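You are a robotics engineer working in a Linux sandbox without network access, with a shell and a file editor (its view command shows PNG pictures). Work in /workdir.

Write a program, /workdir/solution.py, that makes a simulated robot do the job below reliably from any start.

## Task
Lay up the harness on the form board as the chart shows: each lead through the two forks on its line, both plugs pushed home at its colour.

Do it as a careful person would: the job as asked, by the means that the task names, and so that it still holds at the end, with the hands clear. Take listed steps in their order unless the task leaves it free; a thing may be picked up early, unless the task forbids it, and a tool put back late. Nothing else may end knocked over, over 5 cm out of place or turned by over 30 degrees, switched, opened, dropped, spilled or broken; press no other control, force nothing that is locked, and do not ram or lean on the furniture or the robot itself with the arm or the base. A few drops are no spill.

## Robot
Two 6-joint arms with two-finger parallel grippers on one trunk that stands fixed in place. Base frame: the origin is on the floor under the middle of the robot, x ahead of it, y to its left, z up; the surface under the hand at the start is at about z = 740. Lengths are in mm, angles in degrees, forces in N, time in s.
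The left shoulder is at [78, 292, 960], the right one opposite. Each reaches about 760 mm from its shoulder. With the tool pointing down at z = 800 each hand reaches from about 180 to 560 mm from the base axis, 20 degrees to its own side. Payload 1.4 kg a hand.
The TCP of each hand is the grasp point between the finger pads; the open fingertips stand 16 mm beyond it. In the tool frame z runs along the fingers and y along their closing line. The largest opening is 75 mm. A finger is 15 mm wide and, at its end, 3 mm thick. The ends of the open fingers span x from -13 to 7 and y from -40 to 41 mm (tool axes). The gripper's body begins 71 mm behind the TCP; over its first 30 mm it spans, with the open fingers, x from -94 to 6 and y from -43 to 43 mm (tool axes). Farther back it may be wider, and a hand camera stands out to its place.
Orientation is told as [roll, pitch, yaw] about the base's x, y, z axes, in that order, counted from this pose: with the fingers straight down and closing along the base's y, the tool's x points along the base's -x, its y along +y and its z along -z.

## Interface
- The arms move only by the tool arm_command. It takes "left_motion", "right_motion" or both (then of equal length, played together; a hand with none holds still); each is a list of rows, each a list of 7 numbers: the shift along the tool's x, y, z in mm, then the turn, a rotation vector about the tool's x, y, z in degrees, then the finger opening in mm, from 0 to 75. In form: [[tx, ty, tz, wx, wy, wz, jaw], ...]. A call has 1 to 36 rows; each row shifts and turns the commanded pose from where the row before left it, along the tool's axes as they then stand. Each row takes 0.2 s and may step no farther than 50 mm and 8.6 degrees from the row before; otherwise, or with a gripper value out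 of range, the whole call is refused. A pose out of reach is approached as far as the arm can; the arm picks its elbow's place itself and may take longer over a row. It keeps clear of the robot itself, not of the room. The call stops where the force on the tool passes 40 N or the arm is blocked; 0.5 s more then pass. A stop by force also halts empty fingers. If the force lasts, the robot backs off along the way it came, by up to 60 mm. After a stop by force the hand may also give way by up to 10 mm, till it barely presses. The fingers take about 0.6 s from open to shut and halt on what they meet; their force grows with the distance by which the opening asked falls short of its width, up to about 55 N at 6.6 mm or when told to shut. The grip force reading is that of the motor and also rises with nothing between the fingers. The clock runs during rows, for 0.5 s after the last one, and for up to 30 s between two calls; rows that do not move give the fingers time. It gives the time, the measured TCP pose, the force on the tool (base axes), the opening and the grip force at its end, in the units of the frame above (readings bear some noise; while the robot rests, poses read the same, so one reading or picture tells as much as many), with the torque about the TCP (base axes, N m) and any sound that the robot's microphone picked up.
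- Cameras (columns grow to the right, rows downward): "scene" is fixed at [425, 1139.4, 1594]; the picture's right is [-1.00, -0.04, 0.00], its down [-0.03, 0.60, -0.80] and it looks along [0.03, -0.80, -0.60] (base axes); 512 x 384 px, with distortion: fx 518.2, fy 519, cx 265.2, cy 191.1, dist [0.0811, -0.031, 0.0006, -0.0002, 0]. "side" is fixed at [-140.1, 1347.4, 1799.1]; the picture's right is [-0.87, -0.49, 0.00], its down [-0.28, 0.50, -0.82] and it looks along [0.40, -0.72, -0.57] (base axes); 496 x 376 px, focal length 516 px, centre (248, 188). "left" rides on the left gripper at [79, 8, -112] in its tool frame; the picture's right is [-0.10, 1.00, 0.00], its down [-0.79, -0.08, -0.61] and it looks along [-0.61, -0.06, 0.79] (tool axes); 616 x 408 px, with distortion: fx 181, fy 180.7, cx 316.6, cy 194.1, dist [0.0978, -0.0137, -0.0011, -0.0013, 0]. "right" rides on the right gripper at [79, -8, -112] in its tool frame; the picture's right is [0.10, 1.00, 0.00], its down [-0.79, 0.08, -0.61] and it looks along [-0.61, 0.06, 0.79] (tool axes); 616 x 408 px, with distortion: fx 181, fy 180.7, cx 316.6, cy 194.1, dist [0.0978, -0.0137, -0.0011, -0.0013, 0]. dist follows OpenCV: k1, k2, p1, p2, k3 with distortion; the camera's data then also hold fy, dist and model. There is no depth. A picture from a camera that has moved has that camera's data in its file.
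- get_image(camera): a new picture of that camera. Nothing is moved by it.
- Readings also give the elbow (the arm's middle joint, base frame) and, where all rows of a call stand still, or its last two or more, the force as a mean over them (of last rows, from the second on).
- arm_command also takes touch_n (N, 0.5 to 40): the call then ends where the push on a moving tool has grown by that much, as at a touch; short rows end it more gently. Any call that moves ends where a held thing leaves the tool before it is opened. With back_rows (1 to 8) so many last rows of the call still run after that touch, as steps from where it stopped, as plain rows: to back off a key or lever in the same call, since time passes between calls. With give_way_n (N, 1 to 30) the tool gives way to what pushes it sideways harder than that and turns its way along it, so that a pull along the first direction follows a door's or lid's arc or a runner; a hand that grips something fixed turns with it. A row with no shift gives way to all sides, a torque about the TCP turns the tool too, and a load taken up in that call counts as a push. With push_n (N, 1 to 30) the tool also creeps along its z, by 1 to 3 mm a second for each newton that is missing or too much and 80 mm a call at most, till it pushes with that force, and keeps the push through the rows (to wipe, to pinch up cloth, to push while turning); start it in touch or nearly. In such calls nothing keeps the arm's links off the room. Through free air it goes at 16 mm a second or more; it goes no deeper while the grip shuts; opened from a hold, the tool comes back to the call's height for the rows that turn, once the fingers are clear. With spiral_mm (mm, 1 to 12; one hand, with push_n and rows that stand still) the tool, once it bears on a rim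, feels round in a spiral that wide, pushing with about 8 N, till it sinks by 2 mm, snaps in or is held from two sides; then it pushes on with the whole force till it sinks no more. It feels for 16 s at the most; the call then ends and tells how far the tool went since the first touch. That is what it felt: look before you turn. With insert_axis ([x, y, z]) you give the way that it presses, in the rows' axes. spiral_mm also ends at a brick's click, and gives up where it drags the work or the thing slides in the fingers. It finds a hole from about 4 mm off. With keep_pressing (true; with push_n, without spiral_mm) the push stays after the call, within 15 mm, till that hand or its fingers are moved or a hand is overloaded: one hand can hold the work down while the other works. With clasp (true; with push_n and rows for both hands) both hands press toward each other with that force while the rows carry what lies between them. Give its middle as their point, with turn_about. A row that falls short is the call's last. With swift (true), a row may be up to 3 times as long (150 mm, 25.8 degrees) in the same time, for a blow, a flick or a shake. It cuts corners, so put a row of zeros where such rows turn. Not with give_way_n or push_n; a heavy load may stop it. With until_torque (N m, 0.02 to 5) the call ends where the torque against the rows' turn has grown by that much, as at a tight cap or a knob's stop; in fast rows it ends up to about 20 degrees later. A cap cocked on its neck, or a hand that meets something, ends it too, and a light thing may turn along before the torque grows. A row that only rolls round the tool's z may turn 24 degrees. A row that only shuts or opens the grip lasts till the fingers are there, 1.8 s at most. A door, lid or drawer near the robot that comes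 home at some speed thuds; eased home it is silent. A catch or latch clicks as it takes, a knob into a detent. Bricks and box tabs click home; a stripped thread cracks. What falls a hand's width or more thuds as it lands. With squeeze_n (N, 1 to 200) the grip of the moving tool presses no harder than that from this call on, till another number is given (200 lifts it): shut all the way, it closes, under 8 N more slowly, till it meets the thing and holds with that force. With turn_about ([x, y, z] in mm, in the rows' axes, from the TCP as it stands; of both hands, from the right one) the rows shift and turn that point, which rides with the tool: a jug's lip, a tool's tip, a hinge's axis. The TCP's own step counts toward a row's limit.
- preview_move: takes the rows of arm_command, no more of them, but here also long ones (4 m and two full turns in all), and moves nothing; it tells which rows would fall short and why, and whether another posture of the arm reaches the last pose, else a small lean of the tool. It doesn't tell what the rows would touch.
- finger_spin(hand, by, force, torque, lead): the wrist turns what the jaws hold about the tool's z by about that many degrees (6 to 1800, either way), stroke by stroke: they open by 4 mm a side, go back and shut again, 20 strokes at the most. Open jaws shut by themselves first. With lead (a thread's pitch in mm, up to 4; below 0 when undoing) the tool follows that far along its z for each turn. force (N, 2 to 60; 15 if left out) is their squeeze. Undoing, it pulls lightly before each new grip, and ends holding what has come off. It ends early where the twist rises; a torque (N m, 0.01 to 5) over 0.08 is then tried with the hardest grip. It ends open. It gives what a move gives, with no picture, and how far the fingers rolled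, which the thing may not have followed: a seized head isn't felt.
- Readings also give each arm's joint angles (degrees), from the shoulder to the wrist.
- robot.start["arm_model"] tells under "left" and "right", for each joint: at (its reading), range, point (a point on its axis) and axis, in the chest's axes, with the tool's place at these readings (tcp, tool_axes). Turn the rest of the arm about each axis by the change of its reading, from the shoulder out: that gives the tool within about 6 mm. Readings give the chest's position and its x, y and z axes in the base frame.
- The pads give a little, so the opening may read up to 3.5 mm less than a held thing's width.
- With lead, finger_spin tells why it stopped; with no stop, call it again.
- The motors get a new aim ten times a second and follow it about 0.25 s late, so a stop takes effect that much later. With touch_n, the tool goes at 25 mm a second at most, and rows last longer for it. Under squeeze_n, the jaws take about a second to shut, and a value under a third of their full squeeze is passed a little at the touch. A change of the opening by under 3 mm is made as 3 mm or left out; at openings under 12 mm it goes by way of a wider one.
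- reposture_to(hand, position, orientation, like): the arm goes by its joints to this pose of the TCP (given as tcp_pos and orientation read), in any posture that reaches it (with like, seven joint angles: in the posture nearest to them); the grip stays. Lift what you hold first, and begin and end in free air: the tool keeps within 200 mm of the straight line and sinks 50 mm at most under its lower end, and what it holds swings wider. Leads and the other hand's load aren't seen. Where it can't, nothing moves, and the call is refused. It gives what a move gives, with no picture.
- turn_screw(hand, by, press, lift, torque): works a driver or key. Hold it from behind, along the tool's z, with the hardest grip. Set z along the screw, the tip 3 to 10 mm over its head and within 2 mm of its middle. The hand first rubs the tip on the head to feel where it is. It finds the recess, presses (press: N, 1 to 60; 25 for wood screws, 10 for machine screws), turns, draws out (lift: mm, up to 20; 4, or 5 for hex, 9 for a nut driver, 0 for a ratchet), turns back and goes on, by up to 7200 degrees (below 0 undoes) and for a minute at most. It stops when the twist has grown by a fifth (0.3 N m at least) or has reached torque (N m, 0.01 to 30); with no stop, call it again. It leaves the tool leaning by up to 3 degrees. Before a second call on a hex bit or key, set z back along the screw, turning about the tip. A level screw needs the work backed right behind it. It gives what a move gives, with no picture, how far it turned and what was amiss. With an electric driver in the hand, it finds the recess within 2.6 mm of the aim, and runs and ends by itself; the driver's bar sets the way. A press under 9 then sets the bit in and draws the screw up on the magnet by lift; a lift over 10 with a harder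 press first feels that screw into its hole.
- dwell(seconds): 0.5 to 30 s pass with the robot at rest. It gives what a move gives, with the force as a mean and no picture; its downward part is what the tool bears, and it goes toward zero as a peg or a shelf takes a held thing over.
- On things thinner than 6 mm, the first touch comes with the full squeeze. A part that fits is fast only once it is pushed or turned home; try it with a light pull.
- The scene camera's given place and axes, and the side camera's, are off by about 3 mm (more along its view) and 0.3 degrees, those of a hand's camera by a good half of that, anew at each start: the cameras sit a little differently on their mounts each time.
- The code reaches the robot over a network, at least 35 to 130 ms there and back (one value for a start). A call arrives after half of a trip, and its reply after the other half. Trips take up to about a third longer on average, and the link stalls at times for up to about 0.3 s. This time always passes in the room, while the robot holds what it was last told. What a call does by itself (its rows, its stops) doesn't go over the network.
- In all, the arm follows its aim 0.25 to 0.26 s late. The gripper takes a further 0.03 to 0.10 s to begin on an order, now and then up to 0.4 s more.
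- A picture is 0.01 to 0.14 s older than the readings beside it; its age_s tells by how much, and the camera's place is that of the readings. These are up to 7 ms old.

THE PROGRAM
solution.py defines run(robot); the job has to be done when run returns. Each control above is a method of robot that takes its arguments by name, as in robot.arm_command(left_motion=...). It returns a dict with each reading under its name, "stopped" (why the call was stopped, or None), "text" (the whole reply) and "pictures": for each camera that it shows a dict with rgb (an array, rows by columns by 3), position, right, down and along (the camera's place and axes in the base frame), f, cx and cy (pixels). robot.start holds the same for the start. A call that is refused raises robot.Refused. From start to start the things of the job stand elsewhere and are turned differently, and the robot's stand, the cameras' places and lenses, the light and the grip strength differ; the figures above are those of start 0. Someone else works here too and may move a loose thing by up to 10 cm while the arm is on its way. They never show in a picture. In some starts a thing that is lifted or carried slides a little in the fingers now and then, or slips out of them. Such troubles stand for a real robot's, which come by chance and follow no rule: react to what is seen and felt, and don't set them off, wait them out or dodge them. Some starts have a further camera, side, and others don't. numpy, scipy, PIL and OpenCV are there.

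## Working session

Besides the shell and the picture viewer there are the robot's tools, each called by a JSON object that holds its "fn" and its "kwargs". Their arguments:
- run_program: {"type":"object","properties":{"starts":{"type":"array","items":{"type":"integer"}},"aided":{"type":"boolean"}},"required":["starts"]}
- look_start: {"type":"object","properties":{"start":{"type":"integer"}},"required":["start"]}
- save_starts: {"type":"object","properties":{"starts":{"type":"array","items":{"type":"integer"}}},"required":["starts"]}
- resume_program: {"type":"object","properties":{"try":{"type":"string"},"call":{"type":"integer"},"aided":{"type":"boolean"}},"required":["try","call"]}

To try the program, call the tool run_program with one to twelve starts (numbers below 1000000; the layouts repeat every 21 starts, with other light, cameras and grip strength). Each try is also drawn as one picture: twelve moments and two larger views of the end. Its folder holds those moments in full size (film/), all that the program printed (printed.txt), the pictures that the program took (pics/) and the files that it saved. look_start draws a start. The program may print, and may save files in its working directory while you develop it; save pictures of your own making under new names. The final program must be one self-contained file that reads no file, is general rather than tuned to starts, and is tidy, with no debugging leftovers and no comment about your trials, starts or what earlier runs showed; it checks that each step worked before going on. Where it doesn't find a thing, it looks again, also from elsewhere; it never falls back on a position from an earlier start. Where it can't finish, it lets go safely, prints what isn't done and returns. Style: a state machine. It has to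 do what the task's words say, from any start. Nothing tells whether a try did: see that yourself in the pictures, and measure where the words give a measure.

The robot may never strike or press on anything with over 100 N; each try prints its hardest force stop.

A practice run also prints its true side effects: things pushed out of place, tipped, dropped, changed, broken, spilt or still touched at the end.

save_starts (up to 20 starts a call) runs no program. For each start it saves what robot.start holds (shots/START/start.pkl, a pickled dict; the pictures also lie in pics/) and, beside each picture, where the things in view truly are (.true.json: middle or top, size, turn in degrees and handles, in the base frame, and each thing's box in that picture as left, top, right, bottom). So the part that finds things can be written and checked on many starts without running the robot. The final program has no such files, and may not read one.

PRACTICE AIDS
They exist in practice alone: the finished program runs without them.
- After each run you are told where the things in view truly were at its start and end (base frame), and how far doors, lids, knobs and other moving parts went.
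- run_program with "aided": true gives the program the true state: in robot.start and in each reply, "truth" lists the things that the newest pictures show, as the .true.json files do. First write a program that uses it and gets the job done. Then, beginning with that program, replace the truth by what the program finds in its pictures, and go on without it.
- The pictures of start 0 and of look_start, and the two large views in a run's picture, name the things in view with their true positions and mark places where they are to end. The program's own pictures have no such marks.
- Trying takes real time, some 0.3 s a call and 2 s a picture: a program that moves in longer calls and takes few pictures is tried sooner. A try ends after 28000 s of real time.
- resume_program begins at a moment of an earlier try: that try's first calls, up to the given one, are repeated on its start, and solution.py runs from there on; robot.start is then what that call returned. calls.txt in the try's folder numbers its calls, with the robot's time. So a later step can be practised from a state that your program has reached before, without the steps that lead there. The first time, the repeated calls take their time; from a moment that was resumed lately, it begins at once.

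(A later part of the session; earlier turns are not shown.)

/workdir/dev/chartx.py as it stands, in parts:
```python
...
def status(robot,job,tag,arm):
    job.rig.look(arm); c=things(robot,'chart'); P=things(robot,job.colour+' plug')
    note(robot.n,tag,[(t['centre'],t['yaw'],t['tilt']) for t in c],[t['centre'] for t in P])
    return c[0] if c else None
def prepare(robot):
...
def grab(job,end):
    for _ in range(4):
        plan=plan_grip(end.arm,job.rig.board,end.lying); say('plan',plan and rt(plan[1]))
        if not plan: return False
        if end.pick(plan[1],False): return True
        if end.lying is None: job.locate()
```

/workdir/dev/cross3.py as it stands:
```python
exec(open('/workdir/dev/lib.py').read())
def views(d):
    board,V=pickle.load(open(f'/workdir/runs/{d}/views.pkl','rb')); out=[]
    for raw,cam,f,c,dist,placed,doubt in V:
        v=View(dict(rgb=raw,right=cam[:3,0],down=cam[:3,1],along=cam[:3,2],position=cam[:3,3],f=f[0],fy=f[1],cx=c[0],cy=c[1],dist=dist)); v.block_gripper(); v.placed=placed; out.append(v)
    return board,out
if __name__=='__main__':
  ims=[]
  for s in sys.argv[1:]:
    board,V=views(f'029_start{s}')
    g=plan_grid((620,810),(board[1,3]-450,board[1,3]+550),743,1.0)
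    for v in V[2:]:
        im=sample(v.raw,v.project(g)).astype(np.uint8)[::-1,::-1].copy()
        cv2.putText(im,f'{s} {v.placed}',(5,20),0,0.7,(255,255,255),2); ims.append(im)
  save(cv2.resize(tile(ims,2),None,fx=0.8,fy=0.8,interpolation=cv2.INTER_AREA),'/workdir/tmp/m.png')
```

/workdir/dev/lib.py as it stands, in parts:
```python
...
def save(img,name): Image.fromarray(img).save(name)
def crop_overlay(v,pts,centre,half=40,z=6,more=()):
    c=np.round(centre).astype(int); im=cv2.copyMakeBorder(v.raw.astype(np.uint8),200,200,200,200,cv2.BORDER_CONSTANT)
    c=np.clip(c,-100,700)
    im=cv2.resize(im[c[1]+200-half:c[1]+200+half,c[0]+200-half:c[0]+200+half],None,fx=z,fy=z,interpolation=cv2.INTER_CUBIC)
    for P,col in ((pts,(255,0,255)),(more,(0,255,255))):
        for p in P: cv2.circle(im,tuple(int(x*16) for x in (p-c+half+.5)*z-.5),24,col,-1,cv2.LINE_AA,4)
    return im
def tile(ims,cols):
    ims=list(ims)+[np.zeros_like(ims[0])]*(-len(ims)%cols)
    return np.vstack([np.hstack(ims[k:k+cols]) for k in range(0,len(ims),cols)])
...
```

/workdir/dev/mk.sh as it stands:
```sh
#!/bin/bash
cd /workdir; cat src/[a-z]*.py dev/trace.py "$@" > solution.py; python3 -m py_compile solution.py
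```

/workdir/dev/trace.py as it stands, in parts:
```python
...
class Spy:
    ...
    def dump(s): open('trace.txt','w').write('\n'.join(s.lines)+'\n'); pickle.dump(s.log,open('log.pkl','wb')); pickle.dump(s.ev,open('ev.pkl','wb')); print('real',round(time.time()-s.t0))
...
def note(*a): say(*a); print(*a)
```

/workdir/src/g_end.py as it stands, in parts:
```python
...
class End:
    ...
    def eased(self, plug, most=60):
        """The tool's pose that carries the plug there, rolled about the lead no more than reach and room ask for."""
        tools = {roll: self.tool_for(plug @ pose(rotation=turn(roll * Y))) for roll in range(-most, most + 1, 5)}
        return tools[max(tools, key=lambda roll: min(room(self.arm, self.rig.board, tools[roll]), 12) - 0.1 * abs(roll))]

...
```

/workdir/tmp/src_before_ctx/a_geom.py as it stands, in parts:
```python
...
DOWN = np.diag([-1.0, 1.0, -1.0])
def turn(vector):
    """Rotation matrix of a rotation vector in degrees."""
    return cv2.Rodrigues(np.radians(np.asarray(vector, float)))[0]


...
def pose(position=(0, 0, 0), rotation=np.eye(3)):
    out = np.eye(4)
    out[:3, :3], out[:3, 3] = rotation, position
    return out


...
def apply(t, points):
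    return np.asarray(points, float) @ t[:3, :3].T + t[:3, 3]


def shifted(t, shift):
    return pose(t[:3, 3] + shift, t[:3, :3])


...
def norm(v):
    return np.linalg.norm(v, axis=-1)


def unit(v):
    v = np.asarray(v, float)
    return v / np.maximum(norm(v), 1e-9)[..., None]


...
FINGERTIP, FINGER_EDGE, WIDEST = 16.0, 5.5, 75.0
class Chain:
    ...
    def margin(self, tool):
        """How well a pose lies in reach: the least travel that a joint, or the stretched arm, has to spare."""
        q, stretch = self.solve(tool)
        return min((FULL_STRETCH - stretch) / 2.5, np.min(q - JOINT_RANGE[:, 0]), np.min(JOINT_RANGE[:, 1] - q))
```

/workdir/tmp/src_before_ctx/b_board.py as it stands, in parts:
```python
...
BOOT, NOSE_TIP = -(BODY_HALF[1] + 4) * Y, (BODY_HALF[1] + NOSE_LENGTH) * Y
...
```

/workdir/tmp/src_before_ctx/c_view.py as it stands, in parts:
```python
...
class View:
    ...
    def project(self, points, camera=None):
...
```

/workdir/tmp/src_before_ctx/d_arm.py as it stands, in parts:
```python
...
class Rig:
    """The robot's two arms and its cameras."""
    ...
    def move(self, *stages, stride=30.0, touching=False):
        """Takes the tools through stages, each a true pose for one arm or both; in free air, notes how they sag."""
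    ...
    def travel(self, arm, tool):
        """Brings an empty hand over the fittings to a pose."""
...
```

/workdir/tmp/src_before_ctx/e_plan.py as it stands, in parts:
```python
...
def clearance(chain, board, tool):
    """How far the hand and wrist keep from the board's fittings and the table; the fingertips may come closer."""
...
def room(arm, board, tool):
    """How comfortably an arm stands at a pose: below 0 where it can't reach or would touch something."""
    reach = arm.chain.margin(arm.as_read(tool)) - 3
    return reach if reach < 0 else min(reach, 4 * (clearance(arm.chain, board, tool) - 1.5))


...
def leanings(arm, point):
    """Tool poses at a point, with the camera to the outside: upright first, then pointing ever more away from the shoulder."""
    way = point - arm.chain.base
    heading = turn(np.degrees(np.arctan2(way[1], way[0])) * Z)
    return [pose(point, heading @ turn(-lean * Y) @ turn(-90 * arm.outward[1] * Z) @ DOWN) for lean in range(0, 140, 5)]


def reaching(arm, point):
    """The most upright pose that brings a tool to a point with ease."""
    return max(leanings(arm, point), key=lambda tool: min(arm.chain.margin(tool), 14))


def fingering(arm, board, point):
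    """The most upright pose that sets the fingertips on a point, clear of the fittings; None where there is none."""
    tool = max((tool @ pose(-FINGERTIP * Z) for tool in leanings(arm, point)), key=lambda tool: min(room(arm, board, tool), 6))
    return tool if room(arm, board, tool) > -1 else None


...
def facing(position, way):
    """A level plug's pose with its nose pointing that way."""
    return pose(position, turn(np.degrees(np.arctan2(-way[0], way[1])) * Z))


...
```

View /workdir/tmp/m.png

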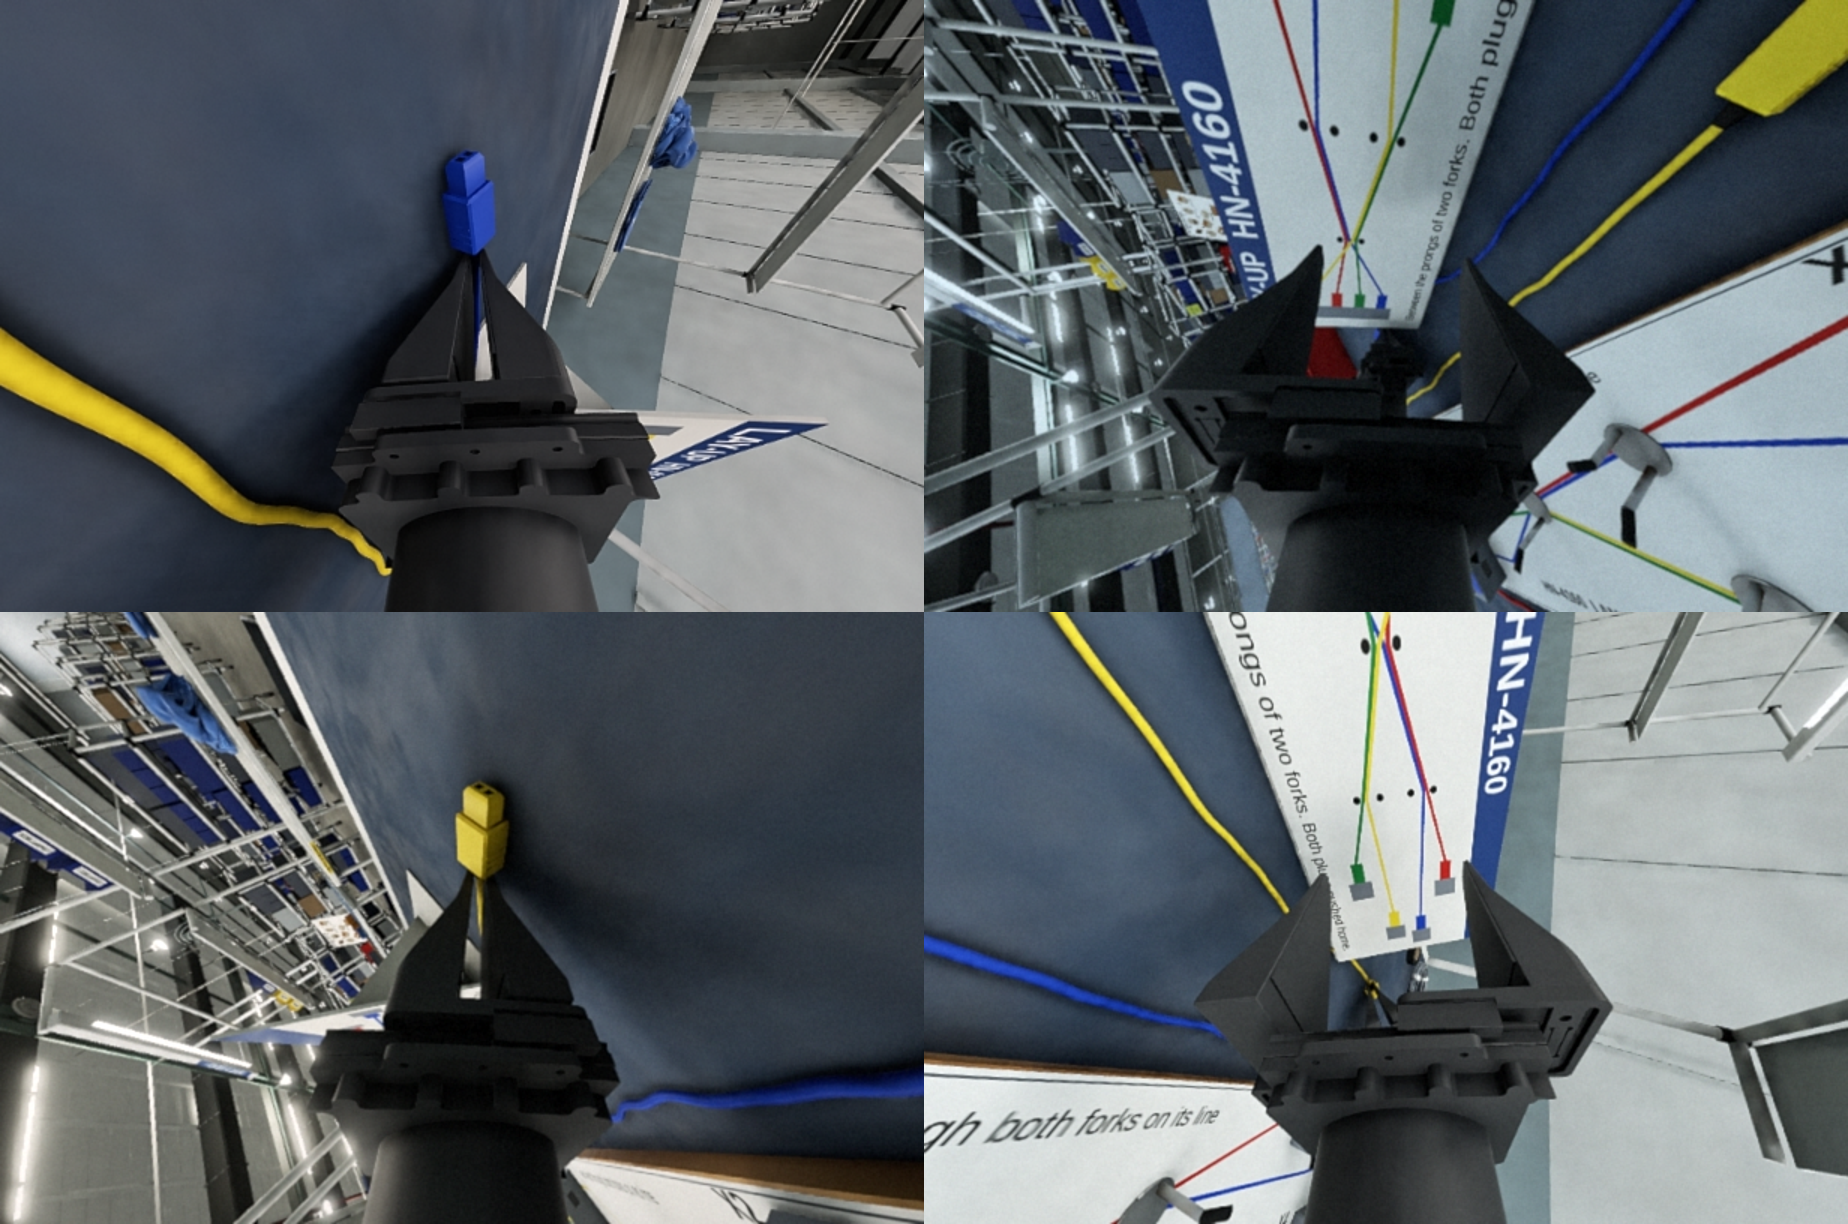

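```bash
cd /workdir; cat > dev/reach2.py <<'E'
exec(open('/workdir/dev/lib.py').read())
class R: pass
for s,corner,f,side in ((11,(741,133),(-0.2,0.98),1),(14,(769,-110),(-0.28,-0.96),0)):
    st=pickle.load(open(f'/workdir/shots/{s}/start.pkl','rb')); r=R(); r.start=st; rig=Rig(r); board=pose([530,0,752]); arm=rig.arms[side]
    print(s,'base',arm.chain.base,'dist',norm(np.array(corner)-arm.chain.base[:2]))
    way=unit(np.r_[np.array(corner)-arm.chain.base[:2],0]); hd=np.degrees(np.arctan2(way[1],way[0]))
    for z in (750,760,775,800,850):
        out=''
        for roll in (0,90,-90,180):
            best=None
            for lean in range(30,110,5):
                for d in range(830,560,-4):
                    tip=np.r_[arm.chain.base[:2]+d*way[:2],z]
                    tool=pose(tip,turn(hd*Z)@turn(-lean*Y)@turn(roll*Z)@DOWN)@pose(-FINGERTIP*Z)
                    if arm.chain.margin(tool)>3 and clearance(arm.chain,board,tool)>2:
                        if not best or d>best[0]: best=(d,lean)
                        break
            out+=f' roll {roll}: {best}'
        print(z,out)
E
python3 dev/reach2.py
```

```text
11 base [  60.  -300.   960.2] dist 807.0006195784487
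750  roll 0: None roll 90: None roll -90: None roll 180: None
760  roll 0: (606, 30) roll 90: (702, 45) roll -90: (722, 50) roll 180: None
775  roll 0: (614, 30) roll 90: (714, 50) roll -90: (734, 55) roll 180: None
800  roll 0: (654, 40) roll 90: (762, 70) roll -90: (754, 65) roll 180: None
850  roll 0: (762, 75) roll 90: (774, 80) roll -90: (774, 80) roll 180: None
14 base [ 60.4 299.9 960. ] dist 818.6158867258807
750  roll 0: (578, 40) roll 90: (730, 55) roll -90: None roll 180: None
760  roll 0: (678, 45) roll 90: (742, 60) roll -90: (562, 65) roll 180: None
775  roll 0: (694, 50) roll 90: (750, 65) roll -90: (742, 60) roll 180: None
800  roll 0: (710, 55) roll 90: (762, 70) roll -90: (762, 70) roll 180: None
850  roll 0: (722, 60) roll 90: (774, 80) roll -90: (774, 80) roll 180: None
```

```bash
cd /workdir; cat > dev/e31.py <<'E'
def chart_frame(c,near):
    f=turn(c['yaw']*Z)@X; f=f*np.sign(f@near.arm.outward); n=np.cross(Z,f); n*=-np.sign(n[0])
    corner=np.array(c['centre'])+210*f+71*n; corner[2]=740
    return corner,f,n
def run(robot):
    robot=Spy(robot)
    try:
        job,rig,chart,near,far,f,n,corner=prepare(robot)
        board=rig.board
        if not grab(job,near): return
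        note('corner',corner,'f',f,'w',near.arm.width)
        watch=reaching(far.arm,np.array([520,0,900])+230*far.arm.outward)
        rig.travel(far.arm,watch)
        c=status(robot,job,'held',far.arm); corner,f,n=chart_frame(c,near)
        boot=apply(near.plug,BOOT); ell=norm((boot-corner)[:2])
        d=unit((far.arm.chain.base-corner)*(1,1,0)); need=norm((far.arm.chain.base-corner)[:2])-700
        note('ell',ell,'need',need)
        def at(p,z,way):
            pl=facing(np.r_[p[:2],z],way); return near.eased(pl@pose(-BOOT))
        mid=unit(unit(f+n)+0*d)
        ok=rig.move({near.arm:at(boot,765,f)},{near.arm:at(corner+0.9*ell*mid,778,mid)},{near.arm:at(corner+0.9*ell*d,790,mid)},stride=10)
        c=status(robot,job,f'round {ok}',far.arm)
        L=ell
        for k in range(4):
            corner,_,_=chart_frame(c,near); left=norm((far.arm.chain.base-corner)[:2])-700
            if left<6: break
            boot=apply(near.plug,BOOT); goal=boot+d*left*(0.8 if k else 1)
            ok=rig.move({near.arm:at(goal,795,mid)},stride=6)
            c=status(robot,job,f'drag {left:.0f} {ok} room {room(near.arm,board,near.arm.tool):.0f}',far.arm)
        corner,f2,n2=chart_frame(c,near); note('corner',corner,f2)
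        pull=unit(f+f2)
        ok=rig.move({near.arm:at(corner+0.8*ell*unit(f2+n2),790,mid)},{near.arm:at(corner+0.85*ell*pull,765,pull)},stride=8)
        c=status(robot,job,f'back {ok}',far.arm); corner,f2,n2=chart_frame(c,near); note('corner',corner,f2)
        robot.get_image(camera='scene')
        note('MARK',robot.n)
        tip=corner+16*f2-26*n2+26*Z
        far.arm.jaw=0
        tool=fingering(far.arm,board,tip); note('block',tip,tool is not None and (tool[:3,2],room(far.arm,board,tool)))
        if tool is None: tool=max((t@pose(-FINGERTIP*Z) for t in leanings(far.arm,tip)),key=lambda t:room(far.arm,board,t)); note(room(far.arm,board,tool),tool[:3,2])
        rig.move({far.arm:shifted(tool,50*n2+70*Z)},{far.arm:shifted(tool,40*n2+30*Z)},stride=20)
        status(robot,job,'before block',far.arm)
        ok=rig.move({far.arm:tool},stride=6)
        status(robot,job,f'block {ok} {apply(far.arm.tool,FINGERTIP*Z)}',far.arm); robot.get_image(camera='scene')
        s=0.85*ell
        for step in (30,20,20,20,30,30,40,40,60):
            s+=step
            ok=rig.move({near.arm:at(corner+s*pull,762,pull)},stride=5,touching=True)
            c=status(robot,job,f'{s:.0f} {ok} F{near.arm.force} {far.arm.force} w{near.arm.width} lag {(near.arm.command-near.arm.read)[:3,3]}',far.arm)
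            robot.get_image(camera='scene')
            if not ok or near.arm.width<2: break
    finally: robot.dump()
E
bash dev/mk.sh dev/chartx.py dev/e31.py
```

```text
(no output)
```

{"fn": "run_program", "kwargs": {"starts": [11,14], "aided": true}}

```text
start 11: the program ran to its end; ended at 65 s after 48 calls; force stops 0; side effects: fm blue a is still touched; fm blue is still touched; picture: runs/042_start11/film.png
truly, at the start (base frame, mm): red lead middle [384.0, 182.0, 743.0]; red plug middle [415.0, 425.0, 747.0], turned -7.0 degrees; red plug middle [353.0, -62.0, 747.0], turned 173.0 degrees; blue lead middle [750.0, -56.0, 743.0]; blue plug middle [773.0, 244.0, 747.0], turned 12.0 degrees; blue plug middle [729.0, -361.0, 747.0], turned 175.0 degrees; yellow lead middle [678.0, 117.0, 743.0]; yellow plug middle [667.0, 414.0, 747.0], turned 2.0 degrees; yellow plug middle [688.0, -180.0, 747.0], turned -178.0 degrees; green lead middle [403.0, -213.0, 743.0]; green plug middle [383.0, 21.0, 747.0], turned 5.0 degrees; green plug middle [423.0, -448.0, 747.0], turned -175.0 degrees
truly, at the end (base frame, mm): red lead middle [384.0, 182.0, 743.0]; red plug middle [415.0, 425.0, 747.0], turned -7.0 degrees; red plug middle [353.0, -62.0, 747.0], turned 173.0 degrees; blue lead middle [635.0, 47.0, 761.0]; blue plug middle [494.0, 244.0, 764.0], turned 6.0 degrees; blue plug middle [720.0, -223.0, 747.0], turned -170.0 degrees; yellow lead middle [654.0, 113.0, 743.0]; yellow plug middle [667.0, 407.0, 747.0], turned -8.0 degrees; yellow plug middle [688.0, -181.0, 747.0], turned -173.0 degrees; green lead middle [403.0, -213.0, 743.0]; green plug middle [383.0, 21.0, 747.0], turned 5.0 degrees; green plug middle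 [423.0, -448.0, 747.0], turned -175.0 degrees; lay-up chart middle [681.0, -3.0, 805.0], turned -31.0 degrees
corner [740.9 132.6 743. ] f [-0.2  1.  -0. ] w 5.6
25 held [([854.0, -58.0, 830.0], -78.0, 0)] [[785.0, 245.0, 748.0], [729.0, -361.0, 747.0]]
ell 102.93480708746094 need 106.71969633440892
28 round False [([828.0, 38.0, 830.0], -78.0, 0)] [[659.0, 291.0, 810.0], [727.0, -253.0, 747.0]]
31 drag 142 True room 25 [([786.0, 30.0, 830.0], -67.0, 0)] [[551.0, 227.0, 783.0], [730.0, -265.0, 747.0]]
33 drag 62 True room 17 [([673.0, -22.0, 849.0], -65.0, 62)] [[506.0, 199.0, 783.0], [734.0, -279.0, 747.0]]
corner [519.9 138.3 740. ] [-0.4  0.9 -0. ]
35 back True [([681.0, -3.0, 805.0], -31.0, 111)] [[494.0, 242.0, 764.0], [720.0, -222.0, 747.0]]
corner [464.4  44.3 740. ] [-0.9  0.5 -0. ]
MARK 36
block [464.1  74.8 766. ] (array([ 0.1,  0.1, -1. ]), np.float64(6.284013738806744))
39 before block [([681.0, -3.0, 805.0], -31.0, 111)] [[494.0, 243.0, 764.0], [720.0, -222.0, 747.0]]
43 block False [448.4   3.  839.5] [([681.0, -3.0, 805.0], -31.0, 111)] [[494.0, 243.0, 764.0], [720.0, -222.0, 747.0]]
47 117 False F[-0.4 -1.3  2.5] [-2.3 -0.4 -0.2] w5.3 lag [0. 0. 0.] [([681.0, -3.0, 805.0], -31.0, 111)] [[494.0, 244.0, 764.0], [720.0, -222.0, 747.0]]
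real 178

start 14: the program ran to its end; ended at 85 s after 64 calls; force stops 2, the hardest at 40 N; side effects: fm yellow b is still touched; fm yellow is still touched; picture: runs/042_start14/film.png
truly, at the start (base frame, mm): red lead middle [375.0, 175.0, 743.0]; red plug middle [388.0, 419.0, 747.0], turned -3.0 degrees; red plug middle [362.0, -70.0, 747.0], turned 177.0 degrees; blue lead middle [659.0, -89.0, 743.0]; blue plug middle [666.0, 218.0, 747.0], turned -1.0 degrees; blue plug middle [652.0, -397.0, 747.0], turned 179.0 degrees; yellow lead middle [777.0, 43.0, 743.0]; yellow plug middle [788.0, 338.0, 747.0], turned -2.0 degrees; yellow plug middle [768.0, -250.0, 748.0], turned 166.0 degrees; green lead middle [387.0, -238.0, 743.0]; green plug middle [386.0, -3.0, 747.0], turned 0.0 degrees; green plug middle [389.0, -473.0, 747.0], turned -180.0 degrees
truly, at the end (base frame, mm): red lead middle [375.0, 175.0, 743.0]; red plug middle [388.0, 419.0, 747.0], turned -3.0 degrees; red plug middle [362.0, -70.0, 747.0], turned 177.0 degrees; blue lead middle [649.0, -89.0, 743.0]; blue plug middle [666.0, 218.0, 747.0], turned -2.0 degrees; blue plug middle [652.0, -396.0, 747.0], turned -180.0 degrees; yellow lead middle [693.0, 55.0, 753.0]; yellow plug middle [805.0, 319.0, 750.0], turned 14.0 degrees; yellow plug middle [607.0, -155.0, 772.0], turned 120.0 degrees; green lead middle [387.0, -238.0, 743.0]; green plug middle [386.0, -3.0, 747.0], turned 0.0 degrees; green plug middle [389.0, -473.0, 747.0], turned -180.0 degrees; lay-up chart middle [813.0, 37.0, 830.0], turned -121.0 degrees; tape roll middle [940.0, -430.0, 749.0], turned -90.0 degrees
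corner [ 768.9 -110.3  743. ] f [-0.3 -1.   0. ] w 6.5
37 held [([895.0, 72.0, 830.0], -106.0, 0)] [[788.0, 338.0, 747.0], [780.0, -251.0, 748.0]]
ell 122.0894403826482 need 118.64802131198235
40 round False [([880.0, 50.0, 830.0], -107.0, 0)] [[787.0, 319.0, 747.0], [661.0, -226.0, 765.0]]
43 drag 113 True room -2 [([842.0, 48.0, 830.0], -117.0, 0)] [[788.0, 319.0, 747.0], [643.0, -162.0, 775.0]]
46 drag 44 False room -3 [([813.0, 40.0, 830.0], -122.0, 0)] [[788.0, 320.0, 747.0], [592.0, -160.0, 764.0]]
corner [ 641.5 -100.5  740. ] [-0.5 -0.8  0. ]
50 back False [([813.0, 38.0, 830.0], -122.0, 0)] [[792.0, 322.0, 750.0], [600.0, -139.0, 765.0]]
corner [ 641.5 -102.5  740. ] [-0.5 -0.8  0. ]
MARK 51
block [ 655.1 -129.8  766. ] (array([ 0.7, -0.5, -0.6]), np.float64(0.542914056847235))
54 before block [([813.0, 38.0, 830.0], -122.0, 0)] [[805.0, 320.0, 750.0], [600.0, -140.0, 765.0]]
59 block False [554.7 116.2 869. ] [([813.0, 38.0, 830.0], -122.0, 0)] [[805.0, 320.0, 750.0], [600.0, -140.0, 765.0]]
63 134 True F[ 3.9 10.6  5.8] [-0.2  0.5 -0.1] w1.7 lag [-18.7 -64.8 -42.3] [([813.0, 37.0, 830.0], -121.0, 0)] [[805.0, 319.0, 750.0], [607.0, -155.0, 772.0]]
real 215
```

```bash
cd /workdir; grep '#' runs/042_start11/trace.txt runs/042_start14/trace.txt | cut -c1-260
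```

```text
runs/042_start11/trace.txt:   # 26 stopped in row 36 (left hand): the arm was blocked (forearm on something outside); the commanded pose is now the measured one [] None
runs/042_start11/trace.txt:   # 37 None ['right hand out of reach, approached as far as the arm can: row 15 (row 15: the arm would meet the other arm; short by 19.0 mm and 2.0 degrees)'] None
runs/042_start11/trace.txt:   # 41 None ['right hand out of reach, approached as far as the arm can: row 3 (row 3: the arm would meet the other arm; short by 5.0 mm and 1.0 degrees)'] None
runs/042_start11/trace.txt:   # 45 None ['left hand out of reach, approached as far as the arm can: row 1 (row 1: the arm would meet the other arm; short by 16.0 mm and 2.0 degrees)'] None
runs/042_start14/trace.txt:   # 38 stopped in row 26 (right hand): the arm was blocked (hand on something outside); the commanded pose is now the measured one [] None
runs/042_start14/trace.txt:   # 44 stopped in row 12 (right hand): the force on the tool passed its limit at 40 N (the readings are from after the stop); the commanded pose is now the measured one [] None
runs/042_start14/trace.txt:   # 48 stopped in row 18 (right hand): the force on the tool passed its limit at 40 N (the readings are from after the stop); the commanded pose is now the measured one [] None
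runs/042_start14/trace.txt:   # 52 None ['left hand out of reach, approached as far as the arm can: row 7 (row 7: the arm would meet the other arm; short by 4.0 mm and 1.0 degrees)'] None
runs/042_start14/trace.txt:   # 56 None ['left hand out of reach, approached as far as the arm can: row 3 (row 3: the arm would meet the other arm; short by 6.0 mm and 1.0 degrees)'] None
runs/042_start14/trace.txt:   # 62 None [] thud
```

View /workdir/runs/042_start14/film.png

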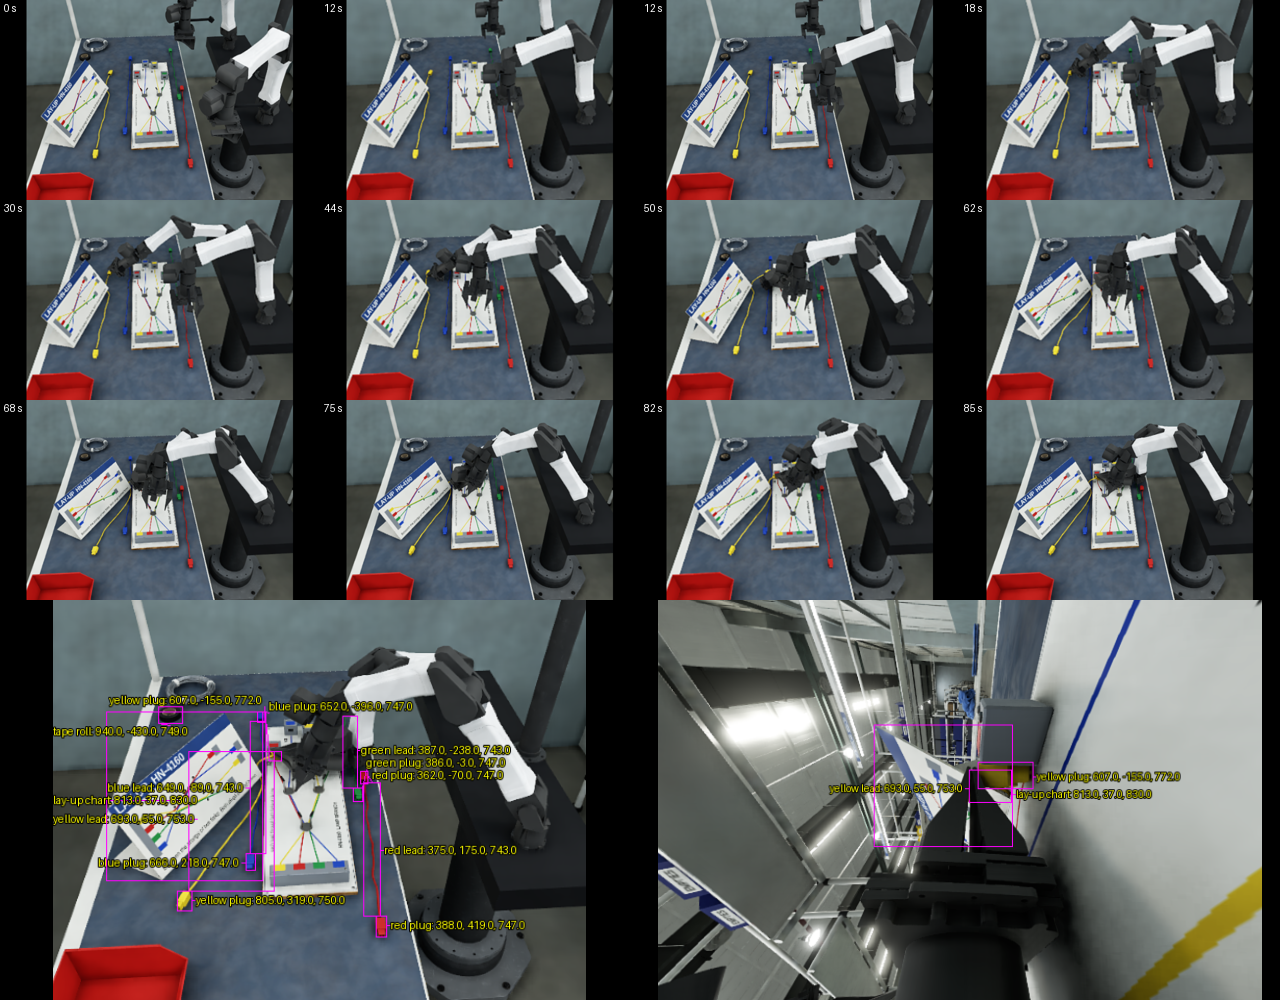

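```bash
cd /workdir; cat > dev/chartov.py <<'E'
exec(open('/workdir/dev/lib.py').read())
exec(open('/workdir/dev/cross3.py').read().split("if __name__")[0])
ims=[]
for d,c,yaw in (('031_start11',(854,-58),-78),('031_start14',(895,72),-106)):
    board,V=views(d); off=board[:3,3]-[530,50*round(board[1,3]/50),752]
    C=pose(np.r_[c,740]+off,turn((yaw+90)*Z))@pose([-71.5,0,0])
    for v in V[4:]:
        im=cv2.resize(v.raw.astype(np.uint8),None,fx=1.5,fy=1.5)
        for dep,col in ((float(sys.argv[1]),(255,0,255)),):
            P=np.array([[0,-210,0],[0,210,0],[dep,210,179],[dep,-210,179],[0,-210,0],[143,-210,0],[143,210,0],[0,210,0]])
            for a,b in zip(P[:-1],P[1:]):
                for p in v.project(apply(C,a+(b-a)*np.linspace(0,1,25)[:,None])): cv2.circle(im,tuple(int(x) for x in p*1.5),1,col,-1)
        ims.append(im)
save(cv2.resize(tile(ims,3),None,fx=.7,fy=.7,interpolation=cv2.INTER_AREA),'/workdir/tmp/m.png')
E
python3 dev/chartov.py 62
```

```text
(no output)
```

View /workdir/tmp/m.png

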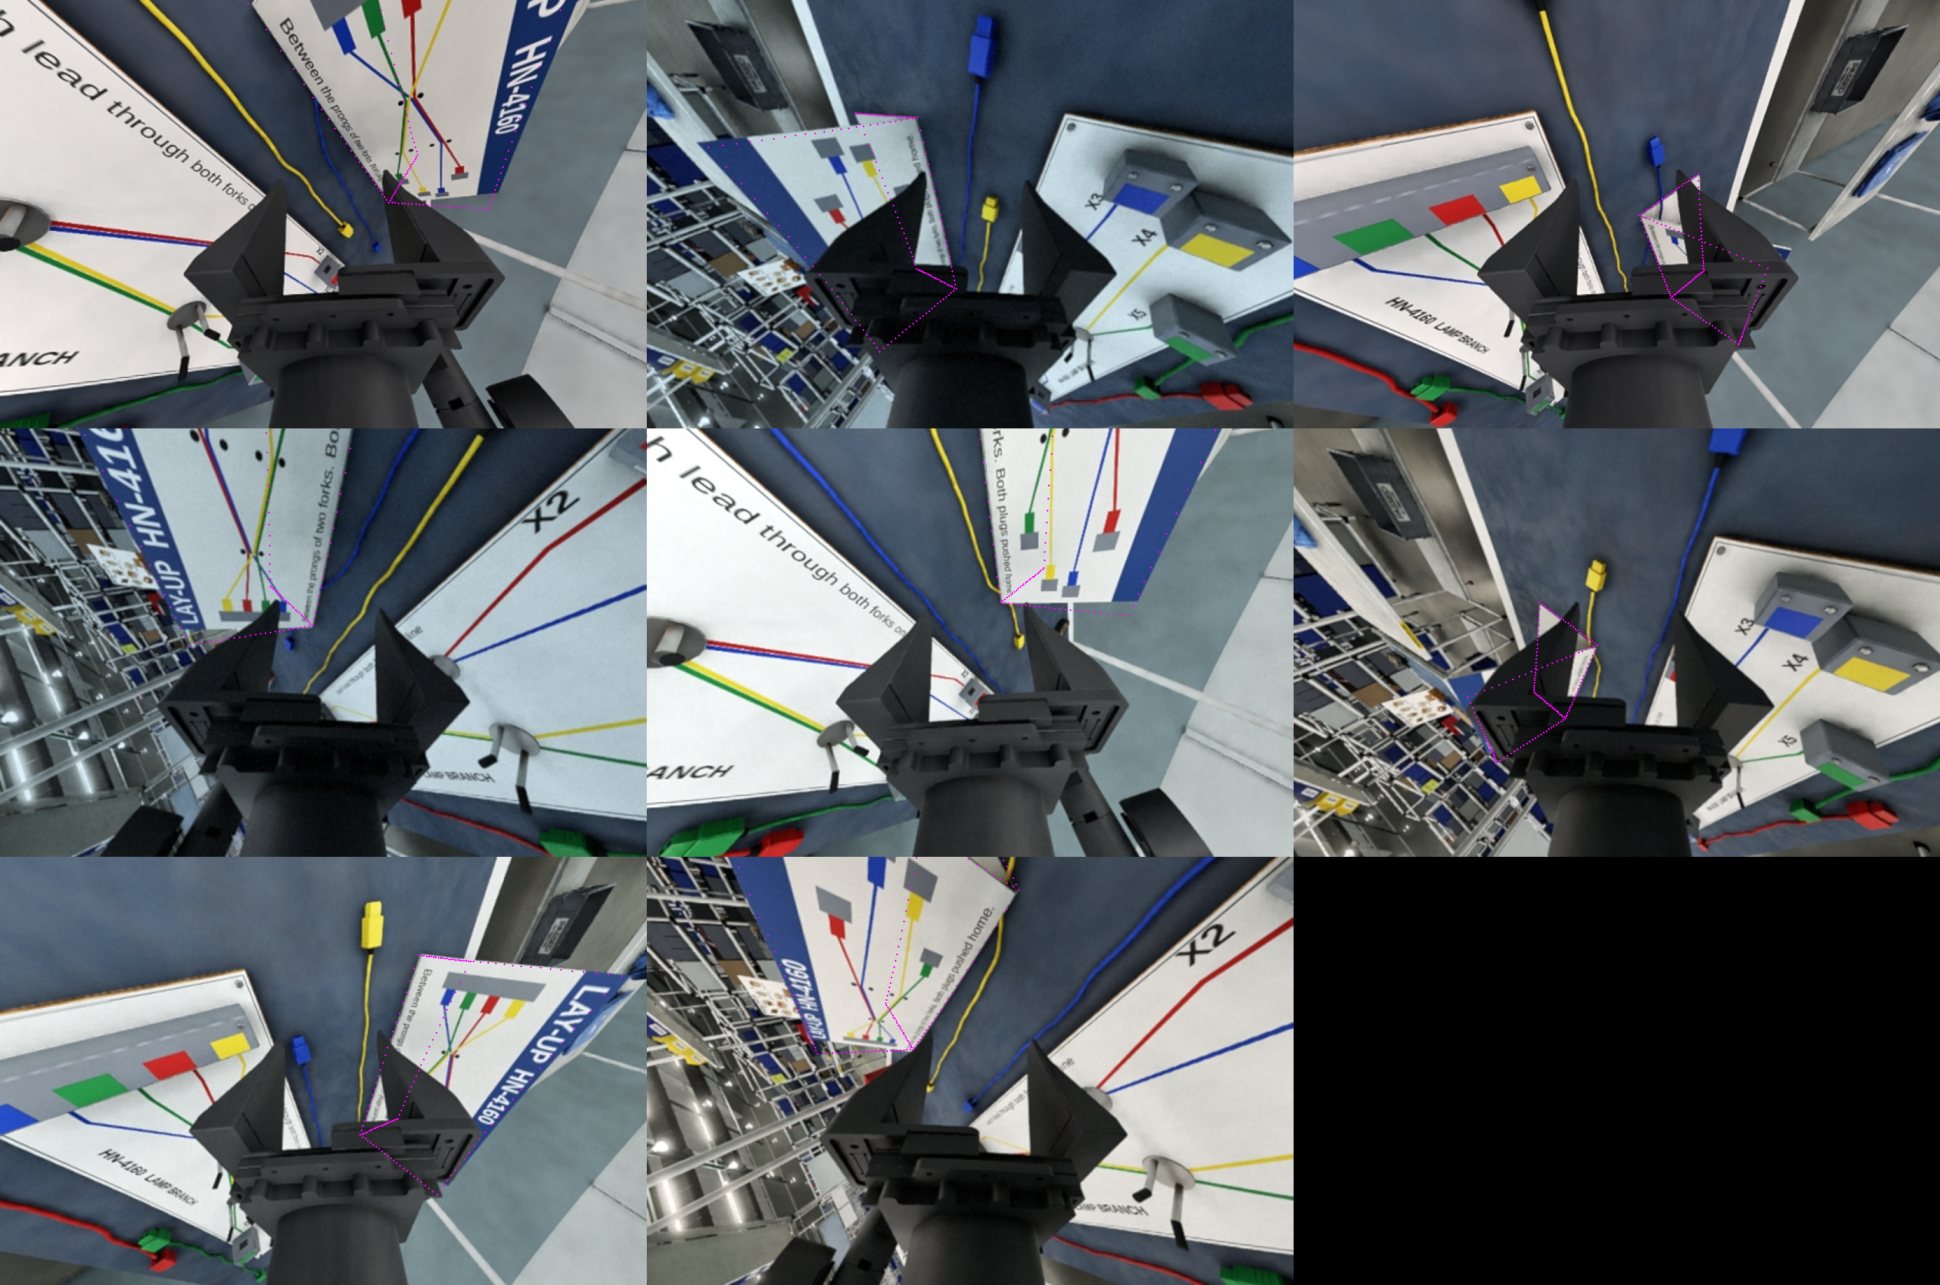

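```bash
cd /workdir; cat > dev/chartov2.py <<'E'
exec(open('/workdir/dev/lib.py').read())
exec(open('/workdir/dev/cross3.py').read().split("if __name__")[0])
ims=[]
for d,c,yaw,ks,sg in (('031_start11',(854,-58),-78,(4,6,7),1),('031_start14',(895,72),-106,(4,5,7),-1)):
    board,V=views(d); off=board[:3,3]-[530,50*round(board[1,3]/50),752]
    C=pose(np.r_[c,740]+off,turn((yaw+90)*Z))@pose([-71.5,0,0])
    for k in ks:
        v=V[k]; P=np.array([[0,-210,0],[0,210,0],[83,210,179],[83,-210,179],[0,-210,0]])
        pts=np.vstack([v.project(apply(C,a+(b-a)*np.linspace(0,1,15)[:,None])) for a,b in zip(P[:-1],P[1:])])
        ims.append(crop_overlay(v,pts,v.project(apply(C,[10,sg*170,20])),half=100,z=3))
save(tile(ims,3),'/workdir/tmp/m.png')
E
python3 dev/chartov2.py
```

```text
(no output)
```

View /workdir/tmp/m.png

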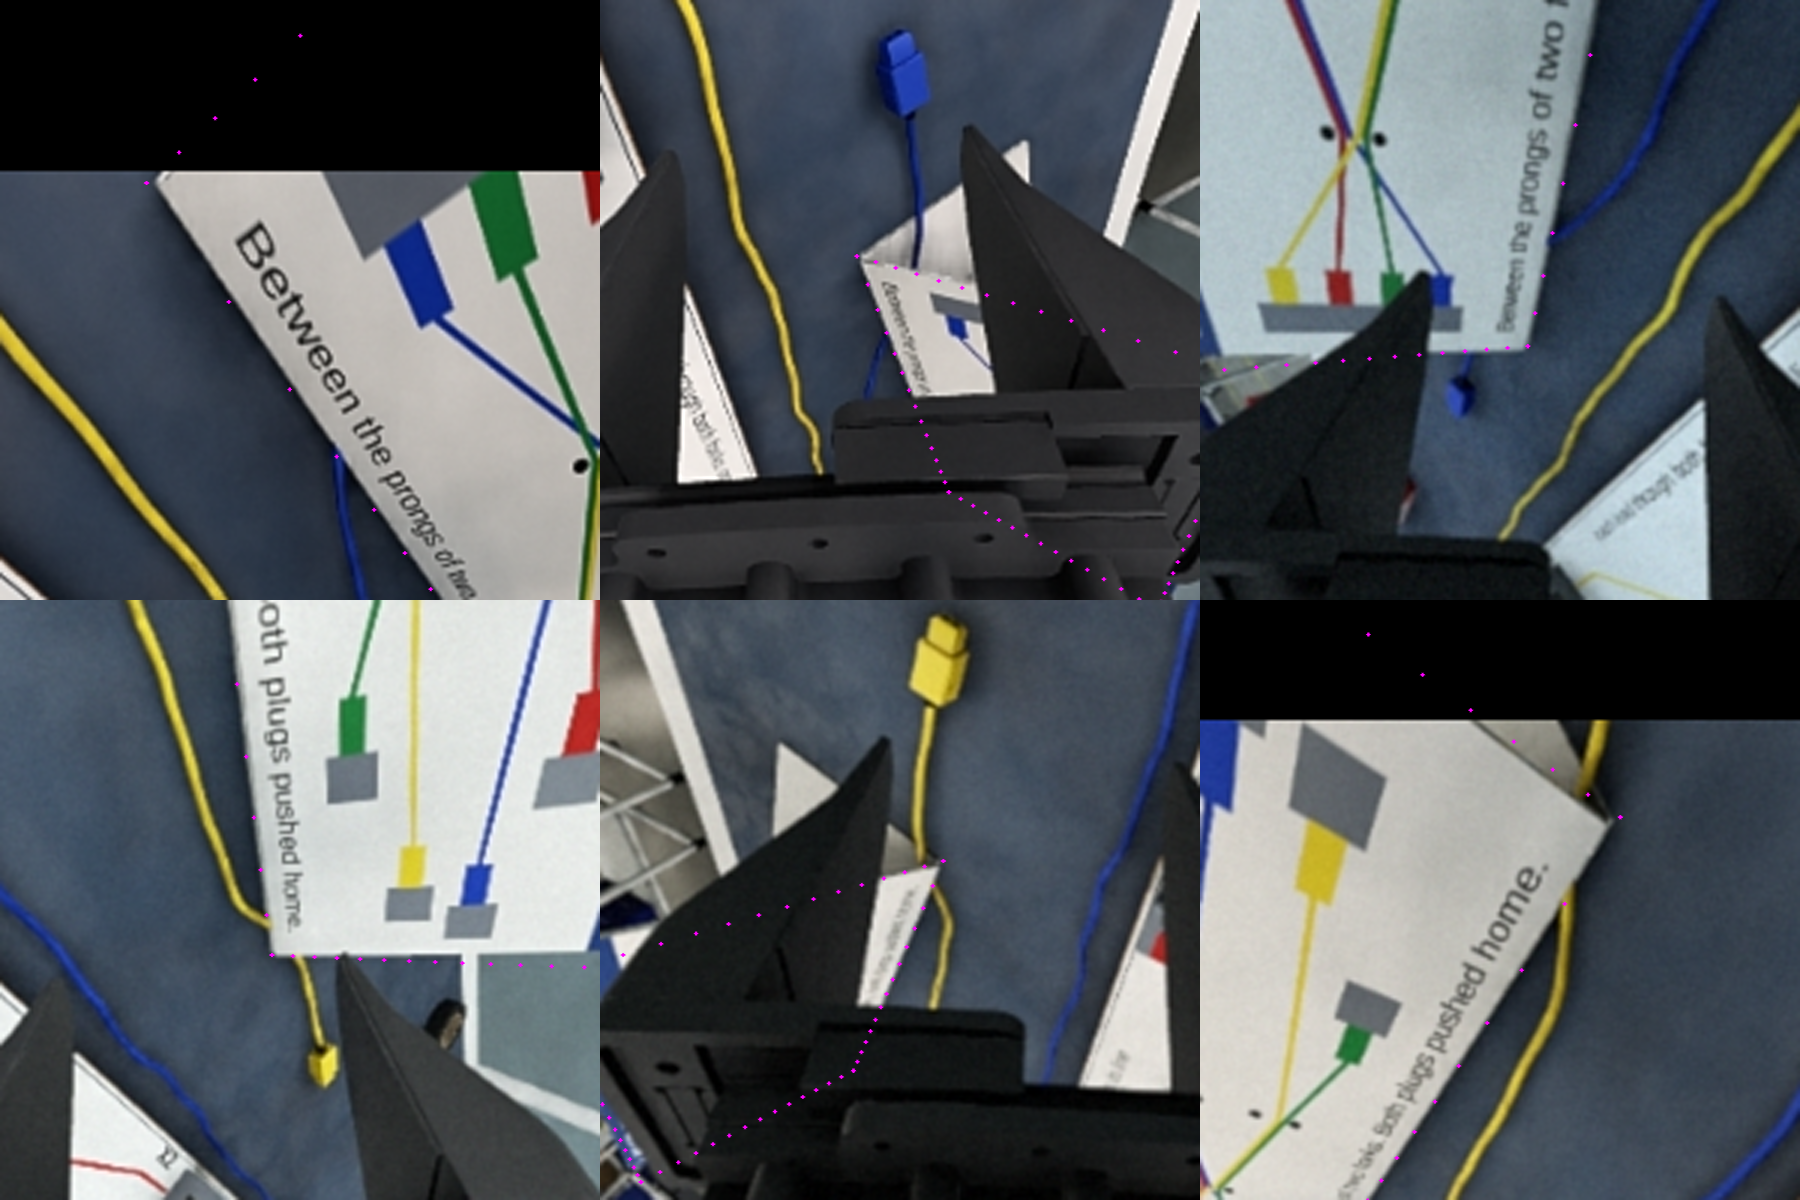

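```bash
cd /workdir; cat >> dev/chartx.py <<'E'
def chart_frame(c,near):
    f=turn(c['yaw']*Z)@X; f=f*np.sign(f@near.arm.outward); n=np.cross(Z,f); n*=-np.sign(n[0])
    corner=np.array(c['centre'])+210*f+71*n; corner[2]=740
    return corner,f,n
def skim(arm,board,point,need=3):
    for up in range(0,120,5):
        tool=max((t@pose(-FINGERTIP*Z) for t in leanings(arm,point+up*Z)),key=lambda t:min(room(arm,board,t),need+4))
        if room(arm,board,tool)>=need: break
    return tool
E
cat > dev/e32.py <<'E'
def run(robot):
    robot=Spy(robot)
    try:
        job,rig,chart,near,far,f,n,corner=prepare(robot)
        board=rig.board; corner[2]=740; c=80 if job.colour=='blue' else 28
        if not (grab(job,far) and grab(job,near)): note('no pick'); return
        note('MARK',robot.n,'w',near.arm.width,far.arm.width)
        boot=apply(near.plug,BOOT); ell=norm((boot-corner)[:2]); entry=corner-c*f
        L=norm((apply(far.plug,BOOT)-entry)[:2]); note('ell',ell,'L',L)
        d=unit(n-0.2*f)
        def farat(s,way=d): return reaching(far.arm,entry+np.sqrt(s*s-140**2)*way+140*Z)
        ok=rig.move({far.arm:shifted(far.arm.tool,40*Z)},{far.arm:farat(L-40,unit(-f+0.3*n))},{far.arm:farat(L-40,unit(n-f))},{far.arm:farat(L-40)},stride=20)
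        status(robot,job,f'far {ok}',far.arm)
        b=min(c,ell-35)
        for out in range(0,80,5):
            tip=corner-b*f+out*n+22*Z; tool=skim(near.arm,board,tip,1)
            if apply(tool,FINGERTIP*Z)[2]<775: break
        note('tip',out,apply(tool,FINGERTIP*Z),tool[:3,2])
        ok=rig.move({near.arm:shifted(near.arm.tool,12*Z)},{near.arm:skim(near.arm,board,corner+55*f+40*n+30*Z)},{near.arm:skim(near.arm,board,corner+(out+35)*n+30*Z)},{near.arm:tool},stride=8)
        status(robot,job,f'near {ok} {apply(near.arm.tool,FINGERTIP*Z)}',near.arm); robot.get_image(camera='scene')
        s=L-40
        for step in (30,20,20,20,20,20,20,20,30,30):
            s+=step
            ok=rig.move({far.arm:farat(s)},stride=5,touching=True)
            ch=status(robot,job,f'{s-L:.0f} {ok} w{near.arm.width} {far.arm.width} lag {(near.arm.command-near.arm.read)[:3,3]} {(far.arm.command-far.arm.read)[:3,3]}',near.arm)
            robot.get_image(camera='scene')
            if not ok or far.arm.width<2 or ch and (ch['tilt']>10 or abs(ch['yaw']-chart['yaw'])>35): break
    finally: robot.dump()
E
bash dev/mk.sh dev/chartx.py dev/e32.py
```

```text
(no output)
```

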